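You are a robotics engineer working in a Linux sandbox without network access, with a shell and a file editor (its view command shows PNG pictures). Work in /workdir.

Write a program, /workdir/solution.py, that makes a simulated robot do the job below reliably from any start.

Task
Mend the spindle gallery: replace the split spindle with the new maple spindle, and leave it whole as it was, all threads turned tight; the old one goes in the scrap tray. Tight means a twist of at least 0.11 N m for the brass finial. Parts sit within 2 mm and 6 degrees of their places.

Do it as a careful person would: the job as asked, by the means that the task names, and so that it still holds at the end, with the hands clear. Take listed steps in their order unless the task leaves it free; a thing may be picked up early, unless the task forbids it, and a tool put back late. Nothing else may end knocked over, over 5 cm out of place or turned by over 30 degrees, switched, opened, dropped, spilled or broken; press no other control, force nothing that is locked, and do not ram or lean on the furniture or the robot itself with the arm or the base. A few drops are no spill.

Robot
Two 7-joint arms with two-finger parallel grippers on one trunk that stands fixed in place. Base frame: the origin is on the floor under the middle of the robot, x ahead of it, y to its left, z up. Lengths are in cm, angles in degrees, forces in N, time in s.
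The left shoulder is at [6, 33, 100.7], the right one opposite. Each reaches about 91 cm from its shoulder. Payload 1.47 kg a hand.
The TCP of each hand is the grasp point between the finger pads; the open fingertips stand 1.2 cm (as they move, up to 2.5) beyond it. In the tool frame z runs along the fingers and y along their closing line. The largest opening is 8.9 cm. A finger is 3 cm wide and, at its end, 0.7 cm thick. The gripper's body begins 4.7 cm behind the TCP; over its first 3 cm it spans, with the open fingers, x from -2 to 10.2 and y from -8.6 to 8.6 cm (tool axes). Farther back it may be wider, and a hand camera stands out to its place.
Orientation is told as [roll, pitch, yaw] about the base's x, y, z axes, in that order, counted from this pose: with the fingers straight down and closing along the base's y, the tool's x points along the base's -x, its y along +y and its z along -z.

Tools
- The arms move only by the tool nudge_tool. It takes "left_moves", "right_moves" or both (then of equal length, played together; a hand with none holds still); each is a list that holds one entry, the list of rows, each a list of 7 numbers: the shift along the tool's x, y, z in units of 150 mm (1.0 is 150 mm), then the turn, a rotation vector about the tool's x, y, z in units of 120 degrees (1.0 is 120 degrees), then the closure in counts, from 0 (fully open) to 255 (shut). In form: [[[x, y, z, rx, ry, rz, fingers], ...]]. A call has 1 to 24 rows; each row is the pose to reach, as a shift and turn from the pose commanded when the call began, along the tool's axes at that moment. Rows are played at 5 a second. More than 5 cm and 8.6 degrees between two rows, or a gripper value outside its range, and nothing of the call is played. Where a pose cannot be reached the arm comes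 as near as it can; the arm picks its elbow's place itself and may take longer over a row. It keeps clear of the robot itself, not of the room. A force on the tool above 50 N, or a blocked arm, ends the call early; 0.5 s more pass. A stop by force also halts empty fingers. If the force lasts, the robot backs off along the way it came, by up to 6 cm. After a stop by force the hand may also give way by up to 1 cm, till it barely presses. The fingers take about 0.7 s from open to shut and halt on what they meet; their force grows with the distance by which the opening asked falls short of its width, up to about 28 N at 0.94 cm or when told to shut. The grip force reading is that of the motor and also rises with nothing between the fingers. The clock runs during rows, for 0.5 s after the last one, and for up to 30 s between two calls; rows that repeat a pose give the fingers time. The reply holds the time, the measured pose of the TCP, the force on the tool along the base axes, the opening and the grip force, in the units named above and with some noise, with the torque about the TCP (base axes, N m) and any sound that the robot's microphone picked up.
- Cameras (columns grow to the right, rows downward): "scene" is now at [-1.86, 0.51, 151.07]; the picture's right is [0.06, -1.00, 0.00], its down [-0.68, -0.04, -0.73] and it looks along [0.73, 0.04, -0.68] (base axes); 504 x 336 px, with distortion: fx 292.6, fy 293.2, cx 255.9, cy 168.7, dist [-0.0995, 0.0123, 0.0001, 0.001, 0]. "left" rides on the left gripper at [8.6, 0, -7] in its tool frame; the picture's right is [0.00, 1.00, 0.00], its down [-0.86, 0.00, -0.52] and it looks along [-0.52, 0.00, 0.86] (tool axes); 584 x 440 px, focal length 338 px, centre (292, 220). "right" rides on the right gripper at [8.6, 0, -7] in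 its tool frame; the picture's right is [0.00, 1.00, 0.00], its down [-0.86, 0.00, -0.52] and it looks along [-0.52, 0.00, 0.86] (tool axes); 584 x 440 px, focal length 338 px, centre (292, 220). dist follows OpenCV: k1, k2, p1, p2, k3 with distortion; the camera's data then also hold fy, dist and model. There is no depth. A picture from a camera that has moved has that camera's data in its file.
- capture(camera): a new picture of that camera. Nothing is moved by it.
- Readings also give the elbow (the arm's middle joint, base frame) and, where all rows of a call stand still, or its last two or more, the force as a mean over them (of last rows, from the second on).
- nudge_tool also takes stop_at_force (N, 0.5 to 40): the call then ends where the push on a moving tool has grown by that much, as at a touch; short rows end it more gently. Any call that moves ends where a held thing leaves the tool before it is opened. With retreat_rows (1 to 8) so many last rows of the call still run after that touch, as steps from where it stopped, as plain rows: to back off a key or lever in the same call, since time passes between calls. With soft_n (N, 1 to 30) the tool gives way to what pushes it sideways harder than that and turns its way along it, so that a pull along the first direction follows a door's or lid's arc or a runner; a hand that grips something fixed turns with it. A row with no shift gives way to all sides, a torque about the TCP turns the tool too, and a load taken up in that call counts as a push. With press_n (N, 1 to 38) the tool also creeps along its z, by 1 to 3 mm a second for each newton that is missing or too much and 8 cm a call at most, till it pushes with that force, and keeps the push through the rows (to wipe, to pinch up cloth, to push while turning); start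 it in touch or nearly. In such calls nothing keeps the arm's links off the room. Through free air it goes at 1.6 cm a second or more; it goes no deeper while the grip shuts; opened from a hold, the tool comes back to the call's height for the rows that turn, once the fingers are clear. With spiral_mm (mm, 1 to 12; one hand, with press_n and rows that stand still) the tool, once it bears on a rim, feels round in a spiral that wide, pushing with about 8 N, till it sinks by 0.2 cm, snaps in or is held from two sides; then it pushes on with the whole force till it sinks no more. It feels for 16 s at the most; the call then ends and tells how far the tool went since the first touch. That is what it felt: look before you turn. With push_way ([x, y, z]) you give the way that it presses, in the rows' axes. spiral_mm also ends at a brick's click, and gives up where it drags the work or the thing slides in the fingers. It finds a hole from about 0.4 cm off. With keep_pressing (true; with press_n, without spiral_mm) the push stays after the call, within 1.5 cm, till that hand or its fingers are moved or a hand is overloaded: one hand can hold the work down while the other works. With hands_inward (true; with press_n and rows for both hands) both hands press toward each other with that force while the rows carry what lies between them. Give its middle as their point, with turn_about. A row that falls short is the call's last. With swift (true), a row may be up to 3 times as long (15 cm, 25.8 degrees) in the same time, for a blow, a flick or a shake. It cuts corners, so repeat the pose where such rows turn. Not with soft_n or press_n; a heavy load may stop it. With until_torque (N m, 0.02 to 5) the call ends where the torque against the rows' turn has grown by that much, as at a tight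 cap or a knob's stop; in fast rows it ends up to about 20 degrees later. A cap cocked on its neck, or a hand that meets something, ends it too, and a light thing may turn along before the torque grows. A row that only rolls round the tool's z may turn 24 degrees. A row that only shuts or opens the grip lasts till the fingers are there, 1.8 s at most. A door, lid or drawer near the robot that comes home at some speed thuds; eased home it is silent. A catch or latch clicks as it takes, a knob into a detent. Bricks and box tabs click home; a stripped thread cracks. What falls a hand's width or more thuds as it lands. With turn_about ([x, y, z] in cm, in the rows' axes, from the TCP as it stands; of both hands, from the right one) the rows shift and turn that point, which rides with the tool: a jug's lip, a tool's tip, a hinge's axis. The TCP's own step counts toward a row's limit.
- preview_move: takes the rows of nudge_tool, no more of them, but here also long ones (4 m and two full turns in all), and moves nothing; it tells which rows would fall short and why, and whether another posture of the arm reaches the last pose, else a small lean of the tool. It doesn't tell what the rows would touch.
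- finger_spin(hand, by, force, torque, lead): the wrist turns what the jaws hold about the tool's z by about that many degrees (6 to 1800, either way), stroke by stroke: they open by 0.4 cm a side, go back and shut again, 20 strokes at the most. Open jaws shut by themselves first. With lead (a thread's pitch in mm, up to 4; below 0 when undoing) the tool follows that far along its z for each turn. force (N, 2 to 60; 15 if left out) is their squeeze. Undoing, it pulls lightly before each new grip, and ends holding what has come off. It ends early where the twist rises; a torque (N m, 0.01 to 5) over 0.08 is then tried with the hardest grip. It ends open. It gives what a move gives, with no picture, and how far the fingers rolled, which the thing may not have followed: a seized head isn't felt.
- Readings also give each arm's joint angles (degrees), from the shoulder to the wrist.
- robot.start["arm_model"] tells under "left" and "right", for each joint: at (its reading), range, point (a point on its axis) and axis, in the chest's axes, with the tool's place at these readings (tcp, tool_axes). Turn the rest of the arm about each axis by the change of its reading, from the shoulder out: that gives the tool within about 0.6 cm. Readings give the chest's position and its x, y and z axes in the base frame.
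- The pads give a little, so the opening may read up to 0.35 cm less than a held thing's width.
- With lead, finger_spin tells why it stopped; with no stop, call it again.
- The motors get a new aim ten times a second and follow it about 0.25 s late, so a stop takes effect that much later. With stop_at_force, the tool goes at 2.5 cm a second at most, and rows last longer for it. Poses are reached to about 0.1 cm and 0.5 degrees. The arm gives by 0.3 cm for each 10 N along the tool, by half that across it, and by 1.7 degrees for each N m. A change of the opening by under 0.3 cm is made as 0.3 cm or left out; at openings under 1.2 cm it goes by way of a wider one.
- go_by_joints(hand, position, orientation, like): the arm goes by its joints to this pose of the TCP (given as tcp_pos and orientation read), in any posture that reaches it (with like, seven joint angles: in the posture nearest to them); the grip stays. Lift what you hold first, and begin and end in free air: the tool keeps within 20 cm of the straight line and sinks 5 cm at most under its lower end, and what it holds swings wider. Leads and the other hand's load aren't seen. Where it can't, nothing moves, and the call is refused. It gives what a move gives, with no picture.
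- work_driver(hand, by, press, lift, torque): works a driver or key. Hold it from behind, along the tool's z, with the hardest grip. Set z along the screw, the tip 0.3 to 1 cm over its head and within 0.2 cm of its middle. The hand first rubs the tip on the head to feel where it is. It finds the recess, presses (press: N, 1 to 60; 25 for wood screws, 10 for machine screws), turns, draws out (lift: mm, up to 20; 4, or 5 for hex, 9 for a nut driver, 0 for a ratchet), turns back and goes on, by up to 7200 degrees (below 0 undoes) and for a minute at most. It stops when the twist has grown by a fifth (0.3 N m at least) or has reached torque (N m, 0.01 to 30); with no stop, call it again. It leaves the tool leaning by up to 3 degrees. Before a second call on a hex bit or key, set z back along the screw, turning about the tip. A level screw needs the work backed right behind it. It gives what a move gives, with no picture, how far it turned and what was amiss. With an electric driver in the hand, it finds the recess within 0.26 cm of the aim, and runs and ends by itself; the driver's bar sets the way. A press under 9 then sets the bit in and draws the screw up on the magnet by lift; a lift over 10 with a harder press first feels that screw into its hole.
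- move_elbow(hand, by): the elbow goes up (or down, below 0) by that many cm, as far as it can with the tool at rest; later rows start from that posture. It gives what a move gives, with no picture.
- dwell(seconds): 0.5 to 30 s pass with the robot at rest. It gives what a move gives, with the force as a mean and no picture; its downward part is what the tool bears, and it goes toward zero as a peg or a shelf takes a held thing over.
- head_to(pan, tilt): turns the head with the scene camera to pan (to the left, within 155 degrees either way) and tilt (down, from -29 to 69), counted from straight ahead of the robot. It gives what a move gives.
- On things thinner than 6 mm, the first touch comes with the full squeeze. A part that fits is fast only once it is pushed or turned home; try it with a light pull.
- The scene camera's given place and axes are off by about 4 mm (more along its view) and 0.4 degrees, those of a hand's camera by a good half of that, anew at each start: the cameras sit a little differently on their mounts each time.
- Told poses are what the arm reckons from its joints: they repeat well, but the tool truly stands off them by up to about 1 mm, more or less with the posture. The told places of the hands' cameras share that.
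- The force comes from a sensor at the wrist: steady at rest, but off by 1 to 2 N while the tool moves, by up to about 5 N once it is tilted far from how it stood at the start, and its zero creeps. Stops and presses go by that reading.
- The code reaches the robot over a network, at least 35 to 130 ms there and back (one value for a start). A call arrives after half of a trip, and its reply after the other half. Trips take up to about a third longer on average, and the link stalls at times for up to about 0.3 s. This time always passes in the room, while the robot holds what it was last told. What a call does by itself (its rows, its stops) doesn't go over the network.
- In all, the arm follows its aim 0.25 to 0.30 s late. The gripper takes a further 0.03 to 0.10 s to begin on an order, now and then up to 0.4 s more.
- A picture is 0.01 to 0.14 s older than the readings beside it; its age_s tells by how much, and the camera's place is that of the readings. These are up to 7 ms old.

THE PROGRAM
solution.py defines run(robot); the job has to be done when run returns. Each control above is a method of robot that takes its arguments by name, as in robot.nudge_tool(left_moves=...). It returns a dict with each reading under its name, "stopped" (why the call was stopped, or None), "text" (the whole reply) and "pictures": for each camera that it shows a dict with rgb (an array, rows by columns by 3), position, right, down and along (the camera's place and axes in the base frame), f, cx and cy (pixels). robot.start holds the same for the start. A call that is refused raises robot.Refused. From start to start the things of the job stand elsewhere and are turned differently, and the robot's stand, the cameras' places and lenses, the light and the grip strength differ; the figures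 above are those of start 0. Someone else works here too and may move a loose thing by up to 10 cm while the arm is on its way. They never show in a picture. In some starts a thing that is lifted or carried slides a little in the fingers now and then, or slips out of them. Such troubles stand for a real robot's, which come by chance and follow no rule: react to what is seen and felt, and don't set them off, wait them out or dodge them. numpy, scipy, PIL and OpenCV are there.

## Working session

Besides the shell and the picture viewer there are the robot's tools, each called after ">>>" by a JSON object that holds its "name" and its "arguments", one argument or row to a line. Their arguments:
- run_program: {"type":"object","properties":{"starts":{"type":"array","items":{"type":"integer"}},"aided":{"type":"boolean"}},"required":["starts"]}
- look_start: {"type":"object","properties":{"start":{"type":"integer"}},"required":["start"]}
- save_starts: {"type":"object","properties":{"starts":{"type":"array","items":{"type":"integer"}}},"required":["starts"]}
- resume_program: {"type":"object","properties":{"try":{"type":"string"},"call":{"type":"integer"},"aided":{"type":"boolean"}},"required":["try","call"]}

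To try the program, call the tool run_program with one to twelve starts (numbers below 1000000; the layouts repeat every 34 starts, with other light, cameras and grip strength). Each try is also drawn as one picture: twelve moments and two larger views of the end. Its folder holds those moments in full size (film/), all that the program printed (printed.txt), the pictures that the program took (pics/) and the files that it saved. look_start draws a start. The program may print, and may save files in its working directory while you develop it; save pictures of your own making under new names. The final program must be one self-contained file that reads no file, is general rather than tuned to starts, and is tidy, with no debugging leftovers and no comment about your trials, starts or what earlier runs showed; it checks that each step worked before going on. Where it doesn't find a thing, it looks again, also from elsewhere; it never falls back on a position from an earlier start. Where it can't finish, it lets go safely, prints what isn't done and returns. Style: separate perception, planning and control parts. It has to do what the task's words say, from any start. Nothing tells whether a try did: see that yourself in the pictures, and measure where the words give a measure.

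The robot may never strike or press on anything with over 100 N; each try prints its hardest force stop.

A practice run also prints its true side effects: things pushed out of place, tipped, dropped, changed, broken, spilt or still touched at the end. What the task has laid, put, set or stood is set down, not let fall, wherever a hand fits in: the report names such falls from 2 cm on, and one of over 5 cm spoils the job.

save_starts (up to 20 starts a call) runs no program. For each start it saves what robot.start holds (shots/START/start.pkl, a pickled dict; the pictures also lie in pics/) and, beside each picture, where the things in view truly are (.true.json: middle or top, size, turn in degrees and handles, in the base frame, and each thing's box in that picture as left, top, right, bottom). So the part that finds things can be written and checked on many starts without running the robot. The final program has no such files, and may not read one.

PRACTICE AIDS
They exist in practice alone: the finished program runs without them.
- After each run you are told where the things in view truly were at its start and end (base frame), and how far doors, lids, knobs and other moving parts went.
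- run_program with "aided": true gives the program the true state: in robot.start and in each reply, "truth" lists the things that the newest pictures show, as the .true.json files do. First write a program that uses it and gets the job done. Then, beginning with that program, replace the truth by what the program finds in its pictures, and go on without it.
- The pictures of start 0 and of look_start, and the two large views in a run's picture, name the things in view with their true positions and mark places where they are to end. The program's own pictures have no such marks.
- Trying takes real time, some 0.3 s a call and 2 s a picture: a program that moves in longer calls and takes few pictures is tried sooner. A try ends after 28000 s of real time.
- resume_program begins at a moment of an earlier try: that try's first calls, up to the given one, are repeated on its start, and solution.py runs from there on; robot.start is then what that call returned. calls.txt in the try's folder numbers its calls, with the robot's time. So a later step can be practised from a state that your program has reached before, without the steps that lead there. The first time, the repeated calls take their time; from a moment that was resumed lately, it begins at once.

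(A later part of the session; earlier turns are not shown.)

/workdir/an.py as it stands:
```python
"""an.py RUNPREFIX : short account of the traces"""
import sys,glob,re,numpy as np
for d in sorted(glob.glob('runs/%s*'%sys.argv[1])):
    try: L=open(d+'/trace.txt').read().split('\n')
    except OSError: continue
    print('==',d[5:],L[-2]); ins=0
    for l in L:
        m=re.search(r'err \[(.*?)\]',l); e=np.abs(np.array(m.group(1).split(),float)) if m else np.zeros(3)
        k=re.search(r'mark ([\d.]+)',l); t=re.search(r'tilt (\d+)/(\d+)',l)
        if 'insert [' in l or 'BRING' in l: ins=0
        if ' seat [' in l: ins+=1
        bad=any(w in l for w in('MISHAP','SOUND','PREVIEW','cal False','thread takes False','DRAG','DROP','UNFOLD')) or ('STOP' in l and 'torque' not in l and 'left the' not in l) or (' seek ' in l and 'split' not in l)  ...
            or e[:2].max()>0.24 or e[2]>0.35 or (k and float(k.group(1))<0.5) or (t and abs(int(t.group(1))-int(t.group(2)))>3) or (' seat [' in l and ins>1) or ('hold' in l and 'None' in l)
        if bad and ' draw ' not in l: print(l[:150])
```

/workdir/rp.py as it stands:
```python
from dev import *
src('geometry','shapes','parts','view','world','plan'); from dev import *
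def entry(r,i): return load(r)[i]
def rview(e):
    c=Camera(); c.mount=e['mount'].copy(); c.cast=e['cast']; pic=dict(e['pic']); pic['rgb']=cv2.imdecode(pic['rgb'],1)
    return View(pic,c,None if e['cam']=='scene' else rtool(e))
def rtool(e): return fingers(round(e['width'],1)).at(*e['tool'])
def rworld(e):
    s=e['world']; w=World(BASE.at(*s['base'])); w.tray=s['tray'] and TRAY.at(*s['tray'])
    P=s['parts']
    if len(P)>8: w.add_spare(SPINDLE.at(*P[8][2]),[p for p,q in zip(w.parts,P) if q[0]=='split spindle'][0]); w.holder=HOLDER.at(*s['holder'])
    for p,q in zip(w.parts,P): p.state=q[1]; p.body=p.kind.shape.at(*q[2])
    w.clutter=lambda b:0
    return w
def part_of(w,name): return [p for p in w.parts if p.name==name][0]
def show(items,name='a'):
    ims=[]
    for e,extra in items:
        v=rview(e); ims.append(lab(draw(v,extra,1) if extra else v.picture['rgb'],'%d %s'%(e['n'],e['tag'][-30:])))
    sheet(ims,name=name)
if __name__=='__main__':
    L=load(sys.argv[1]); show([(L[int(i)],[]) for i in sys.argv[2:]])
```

>>> {"name": "run_program", "arguments": {
  "starts": [239,250,251,252,253,254,255,256,257,258,259,260],
  "aided": true
}}

```text
start 239: the program ran to its end; ended at 1123 s after 827 calls; force stops 0; side effects: none; picture: runs/046_start239/film.png
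truly, at the start (base frame, cm): maple spindle middle [65.0, 4.5, 86.1], turned -90.0 degrees; new maple spindle middle [62.0, 19.5, 85.1], turned -90.0 degrees; maple spindle middle [65.0, -4.0, 86.1], turned -90.0 degrees; maple spindle middle [65.0, -8.3, 86.1], turned -90.0 degrees; maple spindle middle [65.0, -12.5, 86.1], turned -90.0 degrees; gallery rail middle [65.0, -4.0, 90.3], turned -90.0 degrees; brass finial middle [65.0, 8.8, 92.7], turned -90.0 degrees; brass finial middle [65.0, -16.8, 92.7], turned -90.0 degrees; split spindle middle [65.0, 0.2, 86.1], turned -90.0 degrees; scrap tray top [62.0, -28.5, 80.4], turned -90.0 degrees; gallery base middle [65.0, -4.0, 86.3], turned -90.0 degrees
truly, at the end (base frame, cm): maple spindle middle [65.0, 4.5, 86.1], turned -90.0 degrees; new maple spindle middle [65.0, 0.2, 86.1], turned -63.0 degrees; maple spindle middle [65.0, -4.0, 86.1], turned -90.0 degrees; maple spindle middle [65.0, -8.3, 86.1], turned -91.0 degrees; maple spindle middle [64.9, -12.5, 86.1], turned -90.0 degrees; gallery rail middle [65.0, -4.1, 90.3], turned -90.0 degrees; brass finial middle [65.1, 8.8, 92.7], turned -105.0 degrees; brass finial middle [64.9, -16.8, 92.7], turned -122.0 degrees; split spindle middle [62.0, -29.2, 81.1], turned 87.0 degrees; scrap tray top [62.1, -29.1, 80.4], turned -93.0 degrees; scrap tray middle [62.1, -29.1, 81.2], turned -93.0 degrees; lid middle [80.5, -30.5, 99.3], turned -110.0 degrees; end rail middle [60.5, 78.5, 87.4], turned 90.0 degrees
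With the split spindle: stopped in row 10 (right hand): the held thing left the tool. Trying again.
The gallery is mended, its finials are tight and the split spindle lies in the tray.

start 250: the program ran to its end; ended at 1107 s after 807 calls; force stops 0; side effects: none; picture: runs/046_start250/film.png
truly, at the start (base frame, cm): maple spindle middle [65.0, 9.5, 86.1], turned -90.0 degrees; new maple spindle middle [62.0, 24.5, 85.1], turned -90.0 degrees; maple spindle middle [65.0, 1.0, 86.1], turned -90.0 degrees; maple spindle middle [65.0, -3.3, 86.1], turned -90.0 degrees; maple spindle middle [65.0, -7.5, 86.1], turned -90.0 degrees; gallery rail middle [65.0, 1.0, 90.3], turned -90.0 degrees; brass finial middle [65.0, 13.8, 92.7], turned -90.0 degrees; brass finial middle [65.0, -11.8, 92.7], turned -90.0 degrees; split spindle middle [65.0, 5.2, 86.1], turned -90.0 degrees; scrap tray top [62.0, -23.5, 80.4], turned -90.0 degrees; scrap tray middle [62.0, -23.5, 81.2], turned -90.0 degrees; end rail middle [60.5, 83.5, 87.4], turned 90.0 degrees
truly, at the end (base frame, cm): maple spindle middle [65.0, 9.6, 86.1], turned -90.0 degrees; new maple spindle middle [65.0, 5.3, 86.1], turned -91.0 degrees; maple spindle middle [65.0, 1.1, 86.1], turned -91.0 degrees; maple spindle middle [64.9, -3.2, 86.1], turned -91.0 degrees; maple spindle middle [64.9, -7.4, 86.1], turned -91.0 degrees; gallery rail middle [64.9, 1.1, 90.3], turned -90.0 degrees; brass finial middle [65.1, 13.9, 92.7], turned 108.0 degrees; brass finial middle [64.9, -11.7, 92.7], turned -118.0 degrees; split spindle middle [62.4, -23.5, 81.1], turned 91.0 degrees; scrap tray top [62.0, -23.5, 80.4], turned -90.0 degrees; scrap tray middle [62.0, -23.5, 81.2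], turned -90.0 degrees; lid middle [80.5, -25.5, 99.3], turned -110.0 degrees
The gallery is mended, its finials are tight and the split spindle lies in the tray.

start 251: the program ran to its end; ended at 1357 s after 862 calls; force stops 0; side effects: none; picture: runs/046_start251/film.png
truly, at the start (base frame, cm): maple spindle middle [65.0, 19.5, 86.1], turned -90.0 degrees; new maple spindle middle [62.0, 34.5, 85.1], turned -90.0 degrees; maple spindle middle [65.0, 11.0, 86.1], turned -90.0 degrees; maple spindle middle [65.0, 6.7, 86.1], turned -90.0 degrees; maple spindle middle [65.0, 2.5, 86.1], turned -90.0 degrees; gallery rail middle [65.0, 11.0, 90.3], turned -90.0 degrees; brass finial middle [65.0, 23.8, 92.7], turned -90.0 degrees; brass finial middle [65.0, -1.8, 92.7], turned -90.0 degrees; split spindle middle [65.0, 15.2, 86.1], turned -90.0 degrees; scrap tray top [62.0, -13.5, 80.4], turned -90.0 degrees; scrap tray middle [62.0, -13.5, 81.2], turned -90.0 degrees; gallery base middle [65.0, 11.0, 86.3], turned -90.0 degrees
truly, at the end (base frame, cm): maple spindle middle [65.0, 19.5, 86.1], turned -90.0 degrees; new maple spindle middle [65.0, 15.3, 86.1], turned -91.0 degrees; maple spindle middle [64.9, 11.1, 86.1], turned -91.0 degrees; maple spindle middle [64.9, 6.8, 86.1], turned -90.0 degrees; maple spindle middle [64.9, 2.6, 86.1], turned -91.0 degrees; gallery rail middle [64.9, 11.0, 90.3], turned -90.0 degrees; brass finial middle [65.0, 23.9, 92.7], turned -118.0 degrees; brass finial middle [64.9, -1.7, 92.7], turned -16.0 degrees; split spindle middle [62.3, -14.1, 81.1], turned 89.0 degrees; scrap tray top [62.0, -13.5, 80.4], turned -90.0 degrees
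The gallery is mended, its finials are tight and the split spindle lies in the tray.

start 252: the program ran to its end; ended at 1402 s after 937 calls; force stops 0; side effects: none; picture: runs/046_start252/film.png
truly, at the start (base frame, cm): maple spindle middle [70.0, 24.5, 86.1], turned -90.0 degrees; new maple spindle middle [67.0, 39.5, 85.1], turned -90.0 degrees; maple spindle middle [70.0, 16.0, 86.1], turned -90.0 degrees; maple spindle middle [70.0, 11.8, 86.1], turned -90.0 degrees; maple spindle middle [70.0, 7.5, 86.1], turned -90.0 degrees; gallery rail middle [70.0, 16.0, 90.3], turned -90.0 degrees; brass finial middle [70.0, 28.8, 92.7], turned -90.0 degrees; brass finial middle [70.0, 3.2, 92.7], turned -90.0 degrees; split spindle middle [70.0, 20.3, 86.1], turned -90.0 degrees; scrap tray top [67.0, -8.5, 80.4], turned -90.0 degrees; scrap tray middle [67.0, -8.5, 81.2], turned -90.0 degrees
truly, at the end (base frame, cm): maple spindle middle [69.9, 24.6, 86.1], turned -90.0 degrees; new maple spindle middle [69.9, 20.3, 86.1], turned -90.0 degrees; maple spindle middle [69.9, 16.1, 86.1], turned -90.0 degrees; maple spindle middle [69.9, 11.8, 86.1], turned -90.0 degrees; maple spindle middle [69.9, 7.6, 86.1], turned -90.0 degrees; gallery rail middle [69.9, 16.0, 90.3], turned -90.0 degrees; brass finial middle [69.9, 28.9, 92.7], turned -108.0 degrees; brass finial middle [69.9, 3.3, 92.7], turned -33.0 degrees; split spindle middle [67.4, -8.2, 81.1], turned -91.0 degrees; scrap tray top [67.0, -8.5, 80.4], turned -90.0 degrees
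With the left finial: the left finial is not where it was. Trying again.
The gallery is mended, its finials are tight and the split spindle lies in the tray.

start 253: the program ran to its end; ended at 1126 s after 781 calls; force stops 0; side effects: none; picture: runs/046_start253/film.png
truly, at the start (base frame, cm): maple spindle middle [60.0, 14.5, 86.1], turned -90.0 degrees; new maple spindle middle [57.0, 29.5, 85.1], turned -90.0 degrees; maple spindle middle [60.0, 6.0, 86.1], turned -90.0 degrees; maple spindle middle [60.0, 1.7, 86.1], turned -90.0 degrees; maple spindle middle [60.0, -2.5, 86.1], turned -90.0 degrees; gallery rail middle [60.0, 6.0, 90.3], turned -90.0 degrees; brass finial middle [60.0, 18.8, 92.7], turned -90.0 degrees; brass finial middle [60.0, -6.8, 92.7], turned -90.0 degrees; split spindle middle [60.0, 10.2, 86.1], turned -90.0 degrees; scrap tray top [57.0, -18.5, 80.4], turned -90.0 degrees; scrap tray middle [57.0, -18.5, 81.2], turned -90.0 degrees; end rail middle [55.5, 88.5, 87.4], turned 90.0 degrees; lid middle [75.5, -20.5, 99.3], turned -110.0 degrees
truly, at the end (base frame, cm): maple spindle middle [60.0, 14.5, 86.1], turned -90.0 degrees; new maple spindle middle [60.0, 10.3, 86.1], turned -90.0 degrees; maple spindle middle [60.0, 6.0, 86.1], turned -91.0 degrees; maple spindle middle [59.9, 1.8, 86.1], turned -91.0 degrees; maple spindle middle [59.9, -2.4, 86.1], turned -91.0 degrees; gallery rail middle [59.9, 6.0, 90.3], turned -90.0 degrees; brass finial middle [60.1, 18.8, 92.7], turned -120.0 degrees; brass finial middle [59.9, -6.8, 92.7], turned -121.0 degrees; split spindle middle [57.2, -18.1, 81.1], turned -92.0 degrees; scrap tray top [57.0, -18.5, 80.4], turned -90.0 degrees; scrap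 tray middle [57.0, -18.5, 81.2], turned -90.0 degrees; lid middle [75.5, -20.5, 99.3], turned -110.0 degrees
The gallery is mended, its finials are tight and the split spindle lies in the tray.

start 254: the program ran to its end; ended at 678 s after 390 calls; force stops 0; side effects: none; picture: runs/046_start254/film.png
truly, at the start (base frame, cm): maple spindle middle [60.0, 9.5, 86.1], turned -90.0 degrees; new maple spindle middle [57.0, 24.5, 85.1], turned -90.0 degrees; maple spindle middle [60.0, 1.0, 86.1], turned -90.0 degrees; maple spindle middle [60.0, -3.3, 86.1], turned -90.0 degrees; maple spindle middle [60.0, -7.5, 86.1], turned -90.0 degrees; gallery rail middle [60.0, 1.0, 90.3], turned -90.0 degrees; brass finial middle [60.0, 13.8, 92.7], turned -90.0 degrees; brass finial middle [60.0, -11.8, 92.7], turned -90.0 degrees; split spindle middle [60.0, 5.2, 86.1], turned -90.0 degrees; scrap tray top [57.0, -23.5, 80.4], turned -90.0 degrees; gallery base middle [60.0, 1.0, 86.3], turned -90.0 degrees; scrap tray middle [57.0, -23.5, 81.2], turned -90.0 degrees; lid middle [75.5, -25.5, 99.3], turned -110.0 degrees
truly, at the end (base frame, cm): maple spindle middle [60.1, 9.4, 86.1], turned -90.0 degrees; new maple spindle middle [57.0, 24.5, 85.1], turned -90.0 degrees; maple spindle middle [60.1, 0.9, 86.1], turned -90.0 degrees; maple spindle middle [60.1, -3.4, 86.1], turned -90.0 degrees; maple spindle middle [60.1, -7.6, 86.1], turned -90.0 degrees; gallery rail middle [11.1, -16.4, 5.3], turned -154.0 degrees; brass finial middle [58.1, 34.0, 81.7], turned -104.0 degrees; brass finial middle [48.1, -16.0, 81.7], turned 46.0 degrees; split spindle middle [60.1, 5.1, 86.1], turned -91.0 degrees; scrap tray top [57.0, -23.5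, 80.4], turned -90.0 degrees; scrap tray middle [57.0, -23.5, 81.2], turned -90.0 degrees; lid middle [75.5, -25.5, 99.3], turned -110.0 degrees; honey dye bottle middle [75.5, -25.5, 89.9], turned -110.0 degrees; dyed maple slat middle [76.0, 55.5, 82.8], turned -90.0 degrees
With the rail: stopped in row 8 (left hand): the held thing left the tool. Trying again.
Stopped: the rail is not to be found. Not done: take off the finials and the rail; lay the split spindle in the tray; set in the new spindle; put the rail back; screw both finials on tight; check the whole.

start 255: the program ran to its end; ended at 1076 s after 753 calls; force stops 0; side effects: none; picture: runs/046_start255/film.png
truly, at the start (base frame, cm): maple spindle middle [65.0, 14.5, 86.1], turned -90.0 degrees; new maple spindle middle [62.0, 29.5, 85.1], turned -90.0 degrees; maple spindle middle [65.0, 6.0, 86.1], turned -90.0 degrees; maple spindle middle [65.0, 1.7, 86.1], turned -90.0 degrees; maple spindle middle [65.0, -2.5, 86.1], turned -90.0 degrees; gallery rail middle [65.0, 6.0, 90.3], turned -90.0 degrees; brass finial middle [65.0, 18.8, 92.7], turned -90.0 degrees; brass finial middle [65.0, -6.8, 92.7], turned -90.0 degrees; split spindle middle [65.0, 10.2, 86.1], turned -90.0 degrees; scrap tray top [62.0, -18.5, 80.4], turned -90.0 degrees; scrap tray middle [62.0, -18.5, 81.2], turned -90.0 degrees; gallery base middle [65.0, 6.0, 86.3], turned -90.0 degrees
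truly, at the end (base frame, cm): maple spindle middle [65.1, 14.5, 86.1], turned -90.0 degrees; new maple spindle middle [65.1, 10.3, 86.1], turned -90.0 degrees; maple spindle middle [65.0, 6.0, 86.1], turned -90.0 degrees; maple spindle middle [65.0, 1.8, 86.1], turned -90.0 degrees; maple spindle middle [65.0, -2.4, 86.1], turned -89.0 degrees; gallery rail middle [65.1, 6.1, 90.3], turned -90.0 degrees; brass finial middle [65.1, 18.8, 92.7], turned -121.0 degrees; brass finial middle [65.0, -6.8, 92.7], turned -107.0 degrees; split spindle middle [62.2, -18.6, 81.1], turned -91.0 degrees; scrap tray top [62.0, -18.5, 80.4], turned -90.0 degrees; scrap tray middle [62.0, -18.5, 81.2], turned -90.0 degrees
With the rail: stopped in row 24 (left hand): the held thing left the tool. Trying again.
The gallery is mended, its finials are tight and the split spindle lies in the tray.

start 256: the program ran to its end; ended at 1167 s after 837 calls; force stops 0; side effects: none; picture: runs/046_start256/film.png
truly, at the start (base frame, cm): maple spindle middle [55.0, 19.5, 86.1], turned -90.0 degrees; new maple spindle middle [52.0, 34.5, 85.1], turned -90.0 degrees; maple spindle middle [55.0, 11.0, 86.1], turned -90.0 degrees; maple spindle middle [55.0, 6.7, 86.1], turned -90.0 degrees; maple spindle middle [55.0, 2.5, 86.1], turned -90.0 degrees; gallery rail middle [55.0, 11.0, 90.3], turned -90.0 degrees; brass finial middle [55.0, 23.8, 92.7], turned -90.0 degrees; brass finial middle [55.0, -1.8, 92.7], turned -90.0 degrees; split spindle middle [55.0, 15.2, 86.1], turned -90.0 degrees; scrap tray top [52.0, -13.5, 80.4], turned -90.0 degrees; scrap tray middle [52.0, -13.5, 81.2], turned -90.0 degrees; lid middle [70.5, -15.5, 99.3], turned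 -110.0 degrees; honey dye bottle middle [70.5, -15.5, 89.9], turned -110.0 degrees; gallery base middle [55.0, 11.0, 86.3], turned -90.0 degrees
truly, at the end (base frame, cm): maple spindle middle [55.1, 19.4, 86.1], turned -90.0 degrees; new maple spindle middle [55.1, 15.2, 86.1], turned -90.0 degrees; maple spindle middle [55.0, 10.9, 86.1], turned -90.0 degrees; maple spindle middle [55.0, 6.7, 86.1], turned -90.0 degrees; maple spindle middle [55.0, 2.4, 86.1], turned -90.0 degrees; gallery rail middle [55.0, 10.9, 90.3], turned -90.0 degrees; brass finial middle [55.1, 23.7, 92.7], turned -119.0 degrees; brass finial middle [54.9, -1.9, 92.7], turned -121.0 degrees; split spindle middle [52.2, -14.1, 81.1], turned 91.0 degrees; scrap tray top [52.0, -13.5, 80.4], turned -90.0 degrees; lid middle [70.5, -15.5, 99.3], turned -110.0 degrees; scrap tray middle [52.0, -13.5, 81.2], turned -90.0 degrees; dyed maple slat middle [71.0, 65.5, 82.8], turned -90.0 degrees
With the rail: stopped in row 17 (left hand): the held thing left the tool. Trying again.
The gallery is mended, its finials are tight and the split spindle lies in the tray.

start 257: the program ran to its end; ended at 1074 s after 787 calls; force stops 0; side effects: none; picture: runs/046_start257/film.png
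truly, at the start (base frame, cm): maple spindle middle [65.0, 9.5, 86.1], turned -90.0 degrees; new maple spindle middle [62.0, 24.5, 85.1], turned -90.0 degrees; maple spindle middle [65.0, 1.0, 86.1], turned -90.0 degrees; maple spindle middle [65.0, -3.3, 86.1], turned -90.0 degrees; maple spindle middle [65.0, -7.5, 86.1], turned -90.0 degrees; gallery rail middle [65.0, 1.0, 90.3], turned -90.0 degrees; brass finial middle [65.0, 13.8, 92.7], turned -90.0 degrees; brass finial middle [65.0, -11.8, 92.7], turned -90.0 degrees; split spindle middle [65.0, 5.2, 86.1], turned -90.0 degrees; scrap tray top [62.0, -23.5, 80.4], turned -90.0 degrees; scrap tray middle [62.0, -23.5, 81.2], turned -90.0 degrees
truly, at the end (base frame, cm): maple spindle middle [65.1, 9.5, 86.1], turned -90.0 degrees; new maple spindle middle [65.0, 5.2, 86.1], turned -89.0 degrees; maple spindle middle [65.0, 1.0, 86.1], turned -90.0 degrees; maple spindle middle [65.0, -3.3, 86.1], turned -90.0 degrees; maple spindle middle [65.0, -7.5, 86.1], turned -90.0 degrees; gallery rail middle [65.1, 1.0, 90.3], turned -90.0 degrees; brass finial middle [65.1, 13.8, 92.7], turned -117.0 degrees; brass finial middle [64.9, -11.8, 92.7], turned -118.0 degrees; split spindle middle [61.9, -23.1, 81.1], turned -91.0 degrees; scrap tray top [62.0, -23.5, 80.4], turned -90.0 degrees; scrap tray middle [62.0, -23.5, 81.2], turned -90.0 degrees; lid middle [80.5, -25.5, 99.3], turned -110.0 degrees
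The gallery is mended, its finials are tight and the split spindle lies in the tray.

start 258: the program ran to its end; ended at 1328 s after 879 calls; force stops 0; side effects: none; picture: runs/046_start258/film.png
truly, at the start (base frame, cm): maple spindle middle [65.0, 19.5, 86.1], turned -90.0 degrees; new maple spindle middle [62.0, 34.5, 85.1], turned -90.0 degrees; maple spindle middle [65.0, 11.0, 86.1], turned -90.0 degrees; maple spindle middle [65.0, 6.7, 86.1], turned -90.0 degrees; maple spindle middle [65.0, 2.5, 86.1], turned -90.0 degrees; gallery rail middle [65.0, 11.0, 90.3], turned -90.0 degrees; brass finial middle [65.0, 23.8, 92.7], turned -90.0 degrees; brass finial middle [65.0, -1.8, 92.7], turned -90.0 degrees; split spindle middle [65.0, 15.2, 86.1], turned -90.0 degrees; scrap tray top [62.0, -13.5, 80.4], turned -90.0 degrees; scrap tray middle [62.0, -13.5, 81.2], turned -90.0 degrees
truly, at the end (base frame, cm): maple spindle middle [65.1, 19.4, 86.1], turned -90.0 degrees; new maple spindle middle [65.1, 15.2, 86.1], turned -90.0 degrees; maple spindle middle [65.1, 10.9, 86.1], turned -90.0 degrees; maple spindle middle [65.1, 6.7, 86.1], turned -91.0 degrees; maple spindle middle [65.1, 2.4, 86.1], turned -90.0 degrees; gallery rail middle [65.1, 11.0, 90.3], turned -90.0 degrees; brass finial middle [65.1, 23.7, 92.7], turned -117.0 degrees; brass finial middle [65.1, -1.9, 92.7], turned -1.0 degrees; split spindle middle [62.2, -14.0, 81.1], turned 91.0 degrees; scrap tray top [62.0, -13.5, 80.4], turned -90.0 degrees
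The gallery is mended, its finials are tight and the split spindle lies in the tray.

start 259: the program ran to its end; ended at 1446 s after 919 calls; force stops 0; side effects: none; picture: runs/046_start259/film.png
truly, at the start (base frame, cm): maple spindle middle [70.0, 24.5, 86.1], turned -90.0 degrees; new maple spindle middle [67.0, 39.5, 85.1], turned -90.0 degrees; maple spindle middle [70.0, 16.0, 86.1], turned -90.0 degrees; maple spindle middle [70.0, 11.7, 86.1], turned -90.0 degrees; maple spindle middle [70.0, 7.5, 86.1], turned -90.0 degrees; gallery rail middle [70.0, 16.0, 90.3], turned -90.0 degrees; brass finial middle [70.0, 28.8, 92.7], turned -90.0 degrees; brass finial middle [70.0, 3.2, 92.7], turned -90.0 degrees; split spindle middle [70.0, 20.2, 86.1], turned -90.0 degrees; scrap tray top [67.0, -8.5, 80.4], turned -90.0 degrees
truly, at the end (base frame, cm): maple spindle middle [69.9, 24.6, 86.1], turned -90.0 degrees; new maple spindle middle [69.9, 20.3, 86.1], turned -90.0 degrees; maple spindle middle [69.9, 16.1, 86.1], turned -90.0 degrees; maple spindle middle [69.9, 11.8, 86.1], turned -90.0 degrees; maple spindle middle [69.9, 7.6, 86.1], turned -89.0 degrees; gallery rail middle [69.9, 16.1, 90.3], turned -90.0 degrees; brass finial middle [69.9, 28.9, 92.7], turned -159.0 degrees; brass finial middle [69.9, 3.3, 92.7], turned -30.0 degrees; split spindle middle [67.4, -9.2, 81.1], turned 90.0 degrees; scrap tray top [67.0, -8.5, 80.4], turned -90.0 degrees
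With the right finial: the right finial is not where it was. Trying again.
The gallery is mended, its finials are tight and the split spindle lies in the tray.

start 260: the program ran to its end; ended at 1156 s after 798 calls; force stops 0; side effects: none; picture: runs/046_start260/film.png
truly, at the start (base frame, cm): maple spindle middle [60.0, 14.5, 86.1], turned -90.0 degrees; new maple spindle middle [57.0, 29.5, 85.1], turned -90.0 degrees; maple spindle middle [60.0, 6.0, 86.1], turned -90.0 degrees; maple spindle middle [60.0, 1.8, 86.1], turned -90.0 degrees; maple spindle middle [60.0, -2.5, 86.1], turned -90.0 degrees; gallery rail middle [60.0, 6.0, 90.3], turned -90.0 degrees; brass finial middle [60.0, 18.8, 92.7], turned -90.0 degrees; brass finial middle [60.0, -6.8, 92.7], turned -90.0 degrees; split spindle middle [60.0, 10.3, 86.1], turned -90.0 degrees; scrap tray top [57.0, -18.5, 80.4], turned -90.0 degrees; scrap tray middle [57.0, -18.5, 81.2], turned -90.0 degrees; lid middle [75.5, -20.5, 99.3], turned -110.0 degrees; gallery base middle [60.0, 6.0, 86.3], turned -90.0 degrees
truly, at the end (base frame, cm): maple spindle middle [60.1, 14.6, 86.1], turned -91.0 degrees; new maple spindle middle [60.0, 10.3, 86.1], turned -91.0 degrees; maple spindle middle [60.0, 6.1, 86.1], turned -91.0 degrees; maple spindle middle [60.0, 1.9, 86.1], turned -90.0 degrees; maple spindle middle [60.0, -2.4, 86.1], turned -90.0 degrees; gallery rail middle [60.1, 6.1, 90.3], turned -90.0 degrees; brass finial middle [60.1, 18.9, 92.7], turned -118.0 degrees; brass finial middle [59.9, -6.7, 92.7], turned -118.0 degrees; split spindle middle [57.6, -17.6, 81.0], turned -93.0 degrees; scrap tray top [57.0, -18.5, 80.4], turned -90.0 degrees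; scrap tray middle [57.0, -18.5, 81.2], turned -90.0 degrees; lid middle [75.5, -20.5, 99.3], turned -110.0 degrees
With the right finial: the right finial is not where it was. Trying again.
The gallery is mended, its finials are tight and the split spindle lies in the tray.
```

```bash
cd /workdir && for s in 046_start254 046_start255 046_start256 045_start247; do echo == $s; grep -B9 -A8 "MISHAP rail" runs/$s/trace.txt | grep -v "^.*  pic" | cut -c1-170; done; L=$(grep -B12 "MISHAP rail" runs/046_start254/trace.txt | grep " pic " | tail -1 | awk '{print $4}'); python3 rp.py 046_start254 $((L-1)) $L $((L+1))
```

```text
== 046_start254
 207  340   match left finial mark 0.73 moved [0.03 0.03 0.01] err [-0.01 -0.11 -0.03] tilt 0/0
 207  340 BRING rail parking seated
 207  340 grasp rail Bench ('left', '[59.95 -1.64 92.64] y90 l25.0', np.float64(4.6))
 231  368   draw rail take True [-0.4 -0.8 -0.9 -0.6 -0.5 -0.9 -1.1 -0.8 -0.9 -0.8]
 233  369   hold rail [ 0.14 -0.04  0.13] err [ 0.01 -0.16 -0.11] tilt 0/0
 233  369 set_down [47.99 46.83 80.64] [47.95 44.57 83.11] y90 l25.4
 235  371 STOP stopped in row 8 (left hand): the held thing left the tool; the commanded pose is now the 
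 235  371 MISHAP rail stopped in row 8 (left hand): the held thing left the tool [49.13 -1.66 96.51] y90 l25.4 0.0
 236  372   let go [49.16  0.6  94.02] lost
 246  383   seek rail 14 mark 0.95 [-1.76  8.99  1.24] err [-0.07 -0.19 -0.13] tilt 90/90
 246  383 grasp rail Bench None
 246  383 grasp rail Bench None
 246  383 DRAG rail [-1.76  8.99  1.24] ('right', '[51.9  -1.49 84.99] y150 l0.0', array([-3.46,  2.  ,  0.  ]))
== 046_start255
 209  334   match left finial mark 0.74 moved [-0.04 -0.03  0.01] err [-0.05  0.06  0.01] tilt 0/0
 209  334 BRING rail parking seated
 209  334 grasp rail Bench ('left', '[64.88  3.54 92.68] y90 l25.0', np.float64(4.6))
 229  357   draw rail take True [-0.7 -0.8 -0.8 -0.6 -0.5 -0.5 -0.9 -0.7 -0.8 -0.7]
 231  358   hold rail [-0.09  0.09  0.15] err [-0.05 -0.09 -0.06] tilt 0/0
 231  358 set_down [52.9  52.   80.69] [52.99 49.53 83.27] y90 l25.2
 235  371 STOP stopped in row 24 (left hand): the held thing left the tool; the commanded pose is now the
 235  371 MISHAP rail stopped in row 24 (left hand): the held thing left the tool [52.74 47.57 85.35] y90 l25.2 0.0
 236  372   let go [52.66 50.04 82.76] lost
 246  384   seek rail 14 mark 0.86 [40.14 12.03  0.63] err [-0.08 -0.   -0.09] tilt 0/0
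 246  384 BRING split spindle Tray seated
 246  384 grasp split spindle Tray ('left', '[64.92 10.27 88.7 ] y270 l0.0', np.float64(3.3))
 259  420   draw split spindle take True [-0.  -0.2 -0.   0.1]
== 046_start256
 399  571   match rail mark 0.85 moved [-0.02  0.   -0.01] err [-0.1  -0.13 -0.12] tilt 0/0
 406  576   match rail mark 0.86 moved [-0.01  0.03 -0.01] err [-0.1  -0.1  -0.13] tilt 0/0
 422  590   draw rail take True [-0.7 -0.8 -0.8 -1.  -0.9 -1.5 -0.9 -0.7 -1.1 -0.9]
 424  591   hold rail [0.01 0.05 0.09] err [-0.07 -0.16 -0.26] tilt 0/0
 424  591 insert [54.8  10.75 90.2 ] [54.85  8.35 92.68] y90 l25.0
 427  596 STOP stopped in row 17 (left hand): the held thing left the tool; the commanded pose is now the
 427  596 MISHAP rail stopped in row 17 (left hand): the held thing left the tool [42.95 25.58 86.74] y90 l24.8 0.0
 428  597   let go [42.9  27.99 84.27] lost
 438  608   seek rail 14 mark 0.82 [21.48 11.82  0.63] err [-0.07 -0.04 -0.17] tilt 0/0
 438  608 grasp rail Seat ('left', '[43.03 29.8  82.93] y90 l25.0', np.float64(4.6))
 443  635   match rail mark 0.85 moved [-0.03 -0.08  0.01] err [-0.1  -0.12 -0.16] tilt 0/0
== 045_start247
 273  446   match left finial mark 0.75 moved [-0.02  0.02  0.01] err [-0.   -0.15 -0.09] tilt 0/0
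 273  446 BRING rail parking seated
 273  446 grasp rail Bench ('left', '[69.87  8.34 92.58] y90 l25.0', np.float64(4.6))
 294  470   draw rail take True [-0.8 -0.5 -0.7 -0.8 -0.9 -0.7 -0.7 -0.7 -0.6 -0.7]
 296  471   hold rail [0.04 0.01 0.04] err [-0.02 -0.25 -0.11] tilt 0/0
 296  471 set_down [57.92 56.81 80.59] [57.93 54.4  83.  ] y90 l24.9
 300  485 STOP stopped in row 20 (left hand): the held thing left the tool; the commanded pose is now the
 300  485 MISHAP rail stopped in row 20 (left hand): the held thing left the tool [57.75 44.36 86.85] y90 l25.3 0.0
 301  486   let go [57.78 46.74 84.43] lost
 311  498   seek rail 14 mark 0.83 [32.29 11.86  0.65] err [ 0.06 -0.17 -0.16] tilt 0/0
 311  498 grasp rail Bench ('left', '[57.97 40.47 82.93] y90 l25.0', np.float64(4.6))
 316  529   match rail mark 0.85 moved [-0.08 -0.13  0.01] err [-0.02 -0.3  -0.16] tilt 0/0
```

View /workdir/pics/a.png

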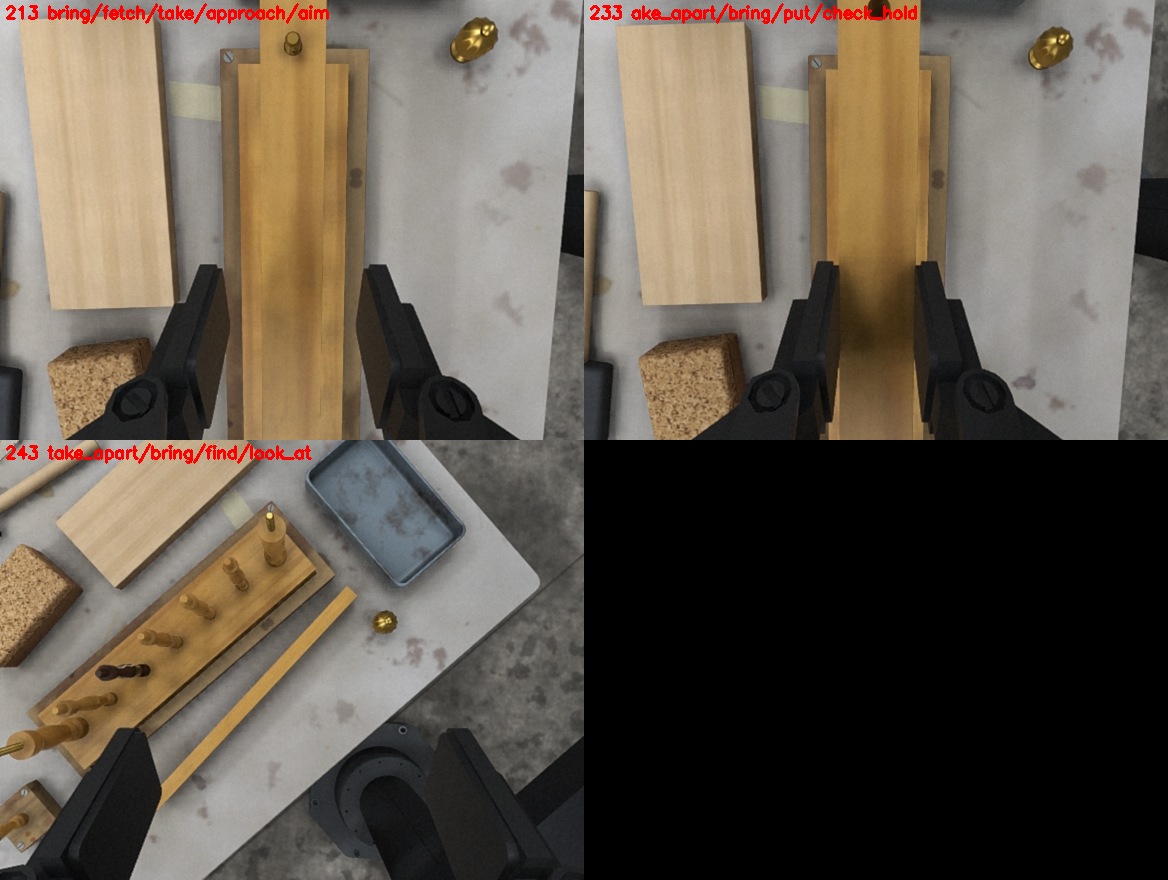

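```bash
cd /workdir && awk '$1>=246' runs/046_start254/trace.txt | grep -v "  pic" | cut -c1-170; sed -n '/def plan_grasp/,/return None/p' src/plan.py | head -5; python3 an.py 046 | grep -v "err \[" | cut -c1-150
```

```text
 246  383   seek rail 14 mark 0.95 [-1.76  8.99  1.24] err [-0.07 -0.19 -0.13] tilt 90/90
 246  383 grasp rail Bench None
 246  383 grasp rail Bench None
 246  383 DRAG rail [-1.76  8.99  1.24] ('right', '[51.9  -1.49 84.99] y150 l0.0', array([-3.46,  2.  ,  0.  ]))
 276  446   seek rail 14 mark 0.89 [ 0.13 12.09  1.38] err [ 0.06 -0.06  0.1 ] tilt 90/90
 276  446 grasp rail Bench None
 276  446 grasp rail Bench None
 276  446 DRAG rail [ 0.13 12.09  1.38] ('left', '[48.86  1.04 85.22] y180 l0.0', array([-4.  , -0.02,  0.  ]))
 308  511   seek rail 14 mark 0.80 [-0.11 14.1   0.65] err [-0.06 -0.16 -0.11] tilt 180/180
 308  511 grasp rail Bench None
 308  511 grasp rail Bench None
 308  511 DRAG rail [-0.11 14.1   0.65] ('left', '[46.84  0.74 83.81] y180 l0.0', array([-4.  ,  0.01,  0.  ]))
 334  565   seek rail 14 mark 0.92 [-0.1  17.15  0.69] err [-0.01 -0.14 -0.07] tilt 175/180
 334  565 grasp rail Bench None
 334  565 grasp rail Bench None
 334  565 DRAG rail [-0.1  17.15  0.69] ('left', '[43.79  0.75 83.97] y180 l0.0', array([-4.  ,  0.01,  0.  ]))
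 354  608 SOUND heard: thud
 362  617   seek rail 14 mark 0.09 [-0.   -0.05 10.3 ] err [48.88 17.23 84.94] tilt 0/180
 368  625   seek rail 24 mark 0.15 [ 0.11  0.5  11.52] err [48.34 17.34 86.15] tilt 0/180
 387  650   seek rail 60 mark 0.35 [ 41.92 -13.01   3.42] err [61.68 59.34 78.15] tilt 83/180
 387  650   seek rail 14 mark 0.26 [-0.21  0.05 10.35] err [48.81 17.15 85.07] tilt 0/180
 390  678 cpu 121
def plan_grasp(world, goal, at_work, failed, margin):
    """The best grasp of the goal's part that has not `failed` twice, or None.

    It keeps `margin` from other things, and can bring the part there even if that sits a little askew in it.
    """
== 046_start239  827 1123 cpu 59
 288  421 MISHAP split spindle stopped in row 10 (right hand): the held thing left the tool [ 52.81 -12.97  88.83] y141 l35.7 0.0
== 046_start250  807 1107 cpu 45
== 046_start251  862 1357 cpu 42
== 046_start252  937 1402 cpu 50
 586  830 MISHAP left finial the left finial is not where it was [67.67 49.2  82.67] y270 l0.0 4.2
== 046_start253  781 1126 cpu 50
== 046_start254  390  678 cpu 121
 235  371 MISHAP rail stopped in row 8 (left hand): the held thing left the tool [49.13 -1.66 96.51] y90 l25.4 0.0
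 246  383 DRAG rail [-1.76  8.99  1.24] ('right', '[51.9  -1.49 84.99] y150 l0.0', array([-3.46,  2.  ,  0.  ]))
 276  446 DRAG rail [ 0.13 12.09  1.38] ('left', '[48.86  1.04 85.22] y180 l0.0', array([-4.  , -0.02,  0.  ]))
 308  511 DRAG rail [-0.11 14.1   0.65] ('left', '[46.84  0.74 83.81] y180 l0.0', array([-4.  ,  0.01,  0.  ]))
 334  565 DRAG rail [-0.1  17.15  0.69] ('left', '[43.79  0.75 83.97] y180 l0.0', array([-4.  ,  0.01,  0.  ]))
 354  608 SOUND heard: thud
== 046_start255  753 1076 cpu 64
 235  371 MISHAP rail stopped in row 24 (left hand): the held thing left the tool [52.74 47.57 85.35] y90 l25.2 0.0
== 046_start256  837 1167 cpu 68
 427  596 MISHAP rail stopped in row 17 (left hand): the held thing left the tool [42.95 25.58 86.74] y90 l24.8 0.0
== 046_start257  787 1074 cpu 44
== 046_start258  879 1328 cpu 44
== 046_start259  919 1446 cpu 47
 706 1066 MISHAP right finial the right finial is not where it was [58.03 -1.24 87.48] y270 l15.0 4.28
== 046_start260  798 1156 cpu 55
 645  912 MISHAP right finial the right finial is not where it was [ 47.94 -11.09  87.13] y90 l0.0 4.22
```

```bash
cd /workdir && for f in runs/0[234]*/trace.txt; do awk -v f=$f '/DROP rail|MISHAP rail.*left the tool/ {d=$0; w=1} /seek rail/ && w {sub(/.*DROP rail/,"",d); sub(/.*left the tool/,"nat",d); print f, d, $0; w=0}' $f; done | sed 's/runs.//; s/.trace.txt//; s/seek rail//; s/err \[.*\] tilt/tilt/' | cut -c1-140
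```

```text
027_start2 nat [43.57 14.62 94.6 ] y90 l25.0 0.0  410  528    14 [42.43 16.11 80.64] tilt 0/0
029_start103 nat [53.03 -0.22 93.54] y90 l25.1 0.0  448  572    14 [53.61  1.34 80.58] tilt 0/0
033_start118 nat [59.96 -1.62 94.65] y90 l25.0 0.0  230  361    14 [59.99  0.75 90.27] tilt 0/0
034_start124  [ 6.26 11.5   4.69]  230  332    14 [48.34 12.19 80.59] tilt 0/0
034_start125  [-9.53 14.01 14.19]  414  541    14 [44.91 -9.36 80.6 ] tilt 0/0
034_start127  [ 5.67 10.95 14.15]  285  462    14 [56.22 15.7  80.57] tilt 0/0
034_start129  [ 2.44  4.9  14.18]  238  335    14 [47.89  8.38 80.66] tilt 180/180
034_start129  [-9.56  9.58 11.75]  353  476    14 [50.41 -3.66 82.57] tilt 90/90
034_start129  [ 5.95 11.41 16.12]  557  672    14 None None
034_start130  [ 6.06 11.64  8.45]  239  353    14 [48.54  6.8  80.57] tilt 0/0
034_start131  [ 5.89 11.67  8.39]  302  427    14 [52.92 12.23 80.72] tilt 0/0
034_start132  [ 5.94 11.4  13.47]  413  541    14 [48.55 12.19 80.68] tilt 0/0
034_start133  [-0.11  7.3  20.13]  226  334    14 [51.85  0.71 80.77] tilt 180/180
034_start134  [10.84 17.35  6.41]  417  565    14 [47.51 17.05 80.71] tilt 0/0
035_start136 nat [58.02 10.87 87.83] y90 l25.2 0.0  552  779    14 mark 0.88 [ 6.92 11.9   0.7 ] tilt 0/0
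036_start146  [ 0.2   5.74 14.32]  310  434    14 mark 0.83 [ 0.03 10.21  0.65] tilt 0/0
036_start146  [ 0.   10.07 14.13]  409  559    14 mark 0.90 [0.36 6.94 0.65] tilt 0/0
040_start221 nat [52.68 32.05 85.36] y90 l24.9 0.0  341  463    14 mark 0.83 [22.75 12.1   0.69] tilt 0/0
040_start221 nat [52.68 31.73 86.82] y90 l25.3 0.0  377  520    14 mark 0.82 [24.66 12.14  0.72] tilt 0/0
040_start225 nat [58.07 41.33 86.8 ] y91 l24.9 0.0  598  858    14 mark 0.84 [32.4  12.02  0.62] tilt 0/0
045_start247 nat [57.75 44.36 86.85] y90 l25.3 0.0  311  498    14 mark 0.83 [32.29 11.86  0.65] tilt 0/0
046_start254 nat [49.13 -1.66 96.51] y90 l25.4 0.0  246  383    14 mark 0.95 [-1.76  8.99  1.24] tilt 90/90
046_start255 nat [52.74 47.57 85.35] y90 l25.2 0.0  246  384    14 mark 0.86 [40.14 12.03  0.63] tilt 0/0
046_start256 nat [42.95 25.58 86.74] y90 l24.8 0.0  438  608    14 mark 0.82 [21.48 11.82  0.63] tilt 0/0
```

```bash
cd /workdir; ls; wc -l src/*.py; cat build.sh
```

```text
__pycache__
an.py
banked_037.py
body.py
build.sh
cal.pkl
dev.py
e1.py
ed.py
kin.py
lib.py
mont.py
pics
rp.py
runs
sh.py
shots
solution.py
src
src_037
start0
t1.py
t_base.py
t_cal.py
t_cal2.py
t_cal3.py
t_drop.py
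t_fh.py
t_free.py
t_hold.py
t_plan.py
t_prof.py
t_reseek.py
t_seek.py
t_slide.py
t_stock.py
truth.py
vw.py
z.py
   235 src/aided.py
   269 src/control.py
    31 src/exp.py
    88 src/geometry.py
    35 src/hem.py
    31 src/inject.py
   410 src/job.py
   101 src/log.py
    28 src/loop.py
    49 src/parts.py
   418 src/plan.py
    20 src/pull.py
    91 src/shapes.py
   246 src/view.py
   302 src/world.py
  2354 total
#!/bin/bash
# build.sh [extra ...]: the program, with development files appended
cd /workdir/src
cat geometry.py shapes.py parts.py view.py world.py plan.py control.py job.py > ../solution.py
for f in "$@"; do cat $f.py >> ../solution.py; done
cd ..; python3 -m py_compile solution.py && wc -l solution.py
```

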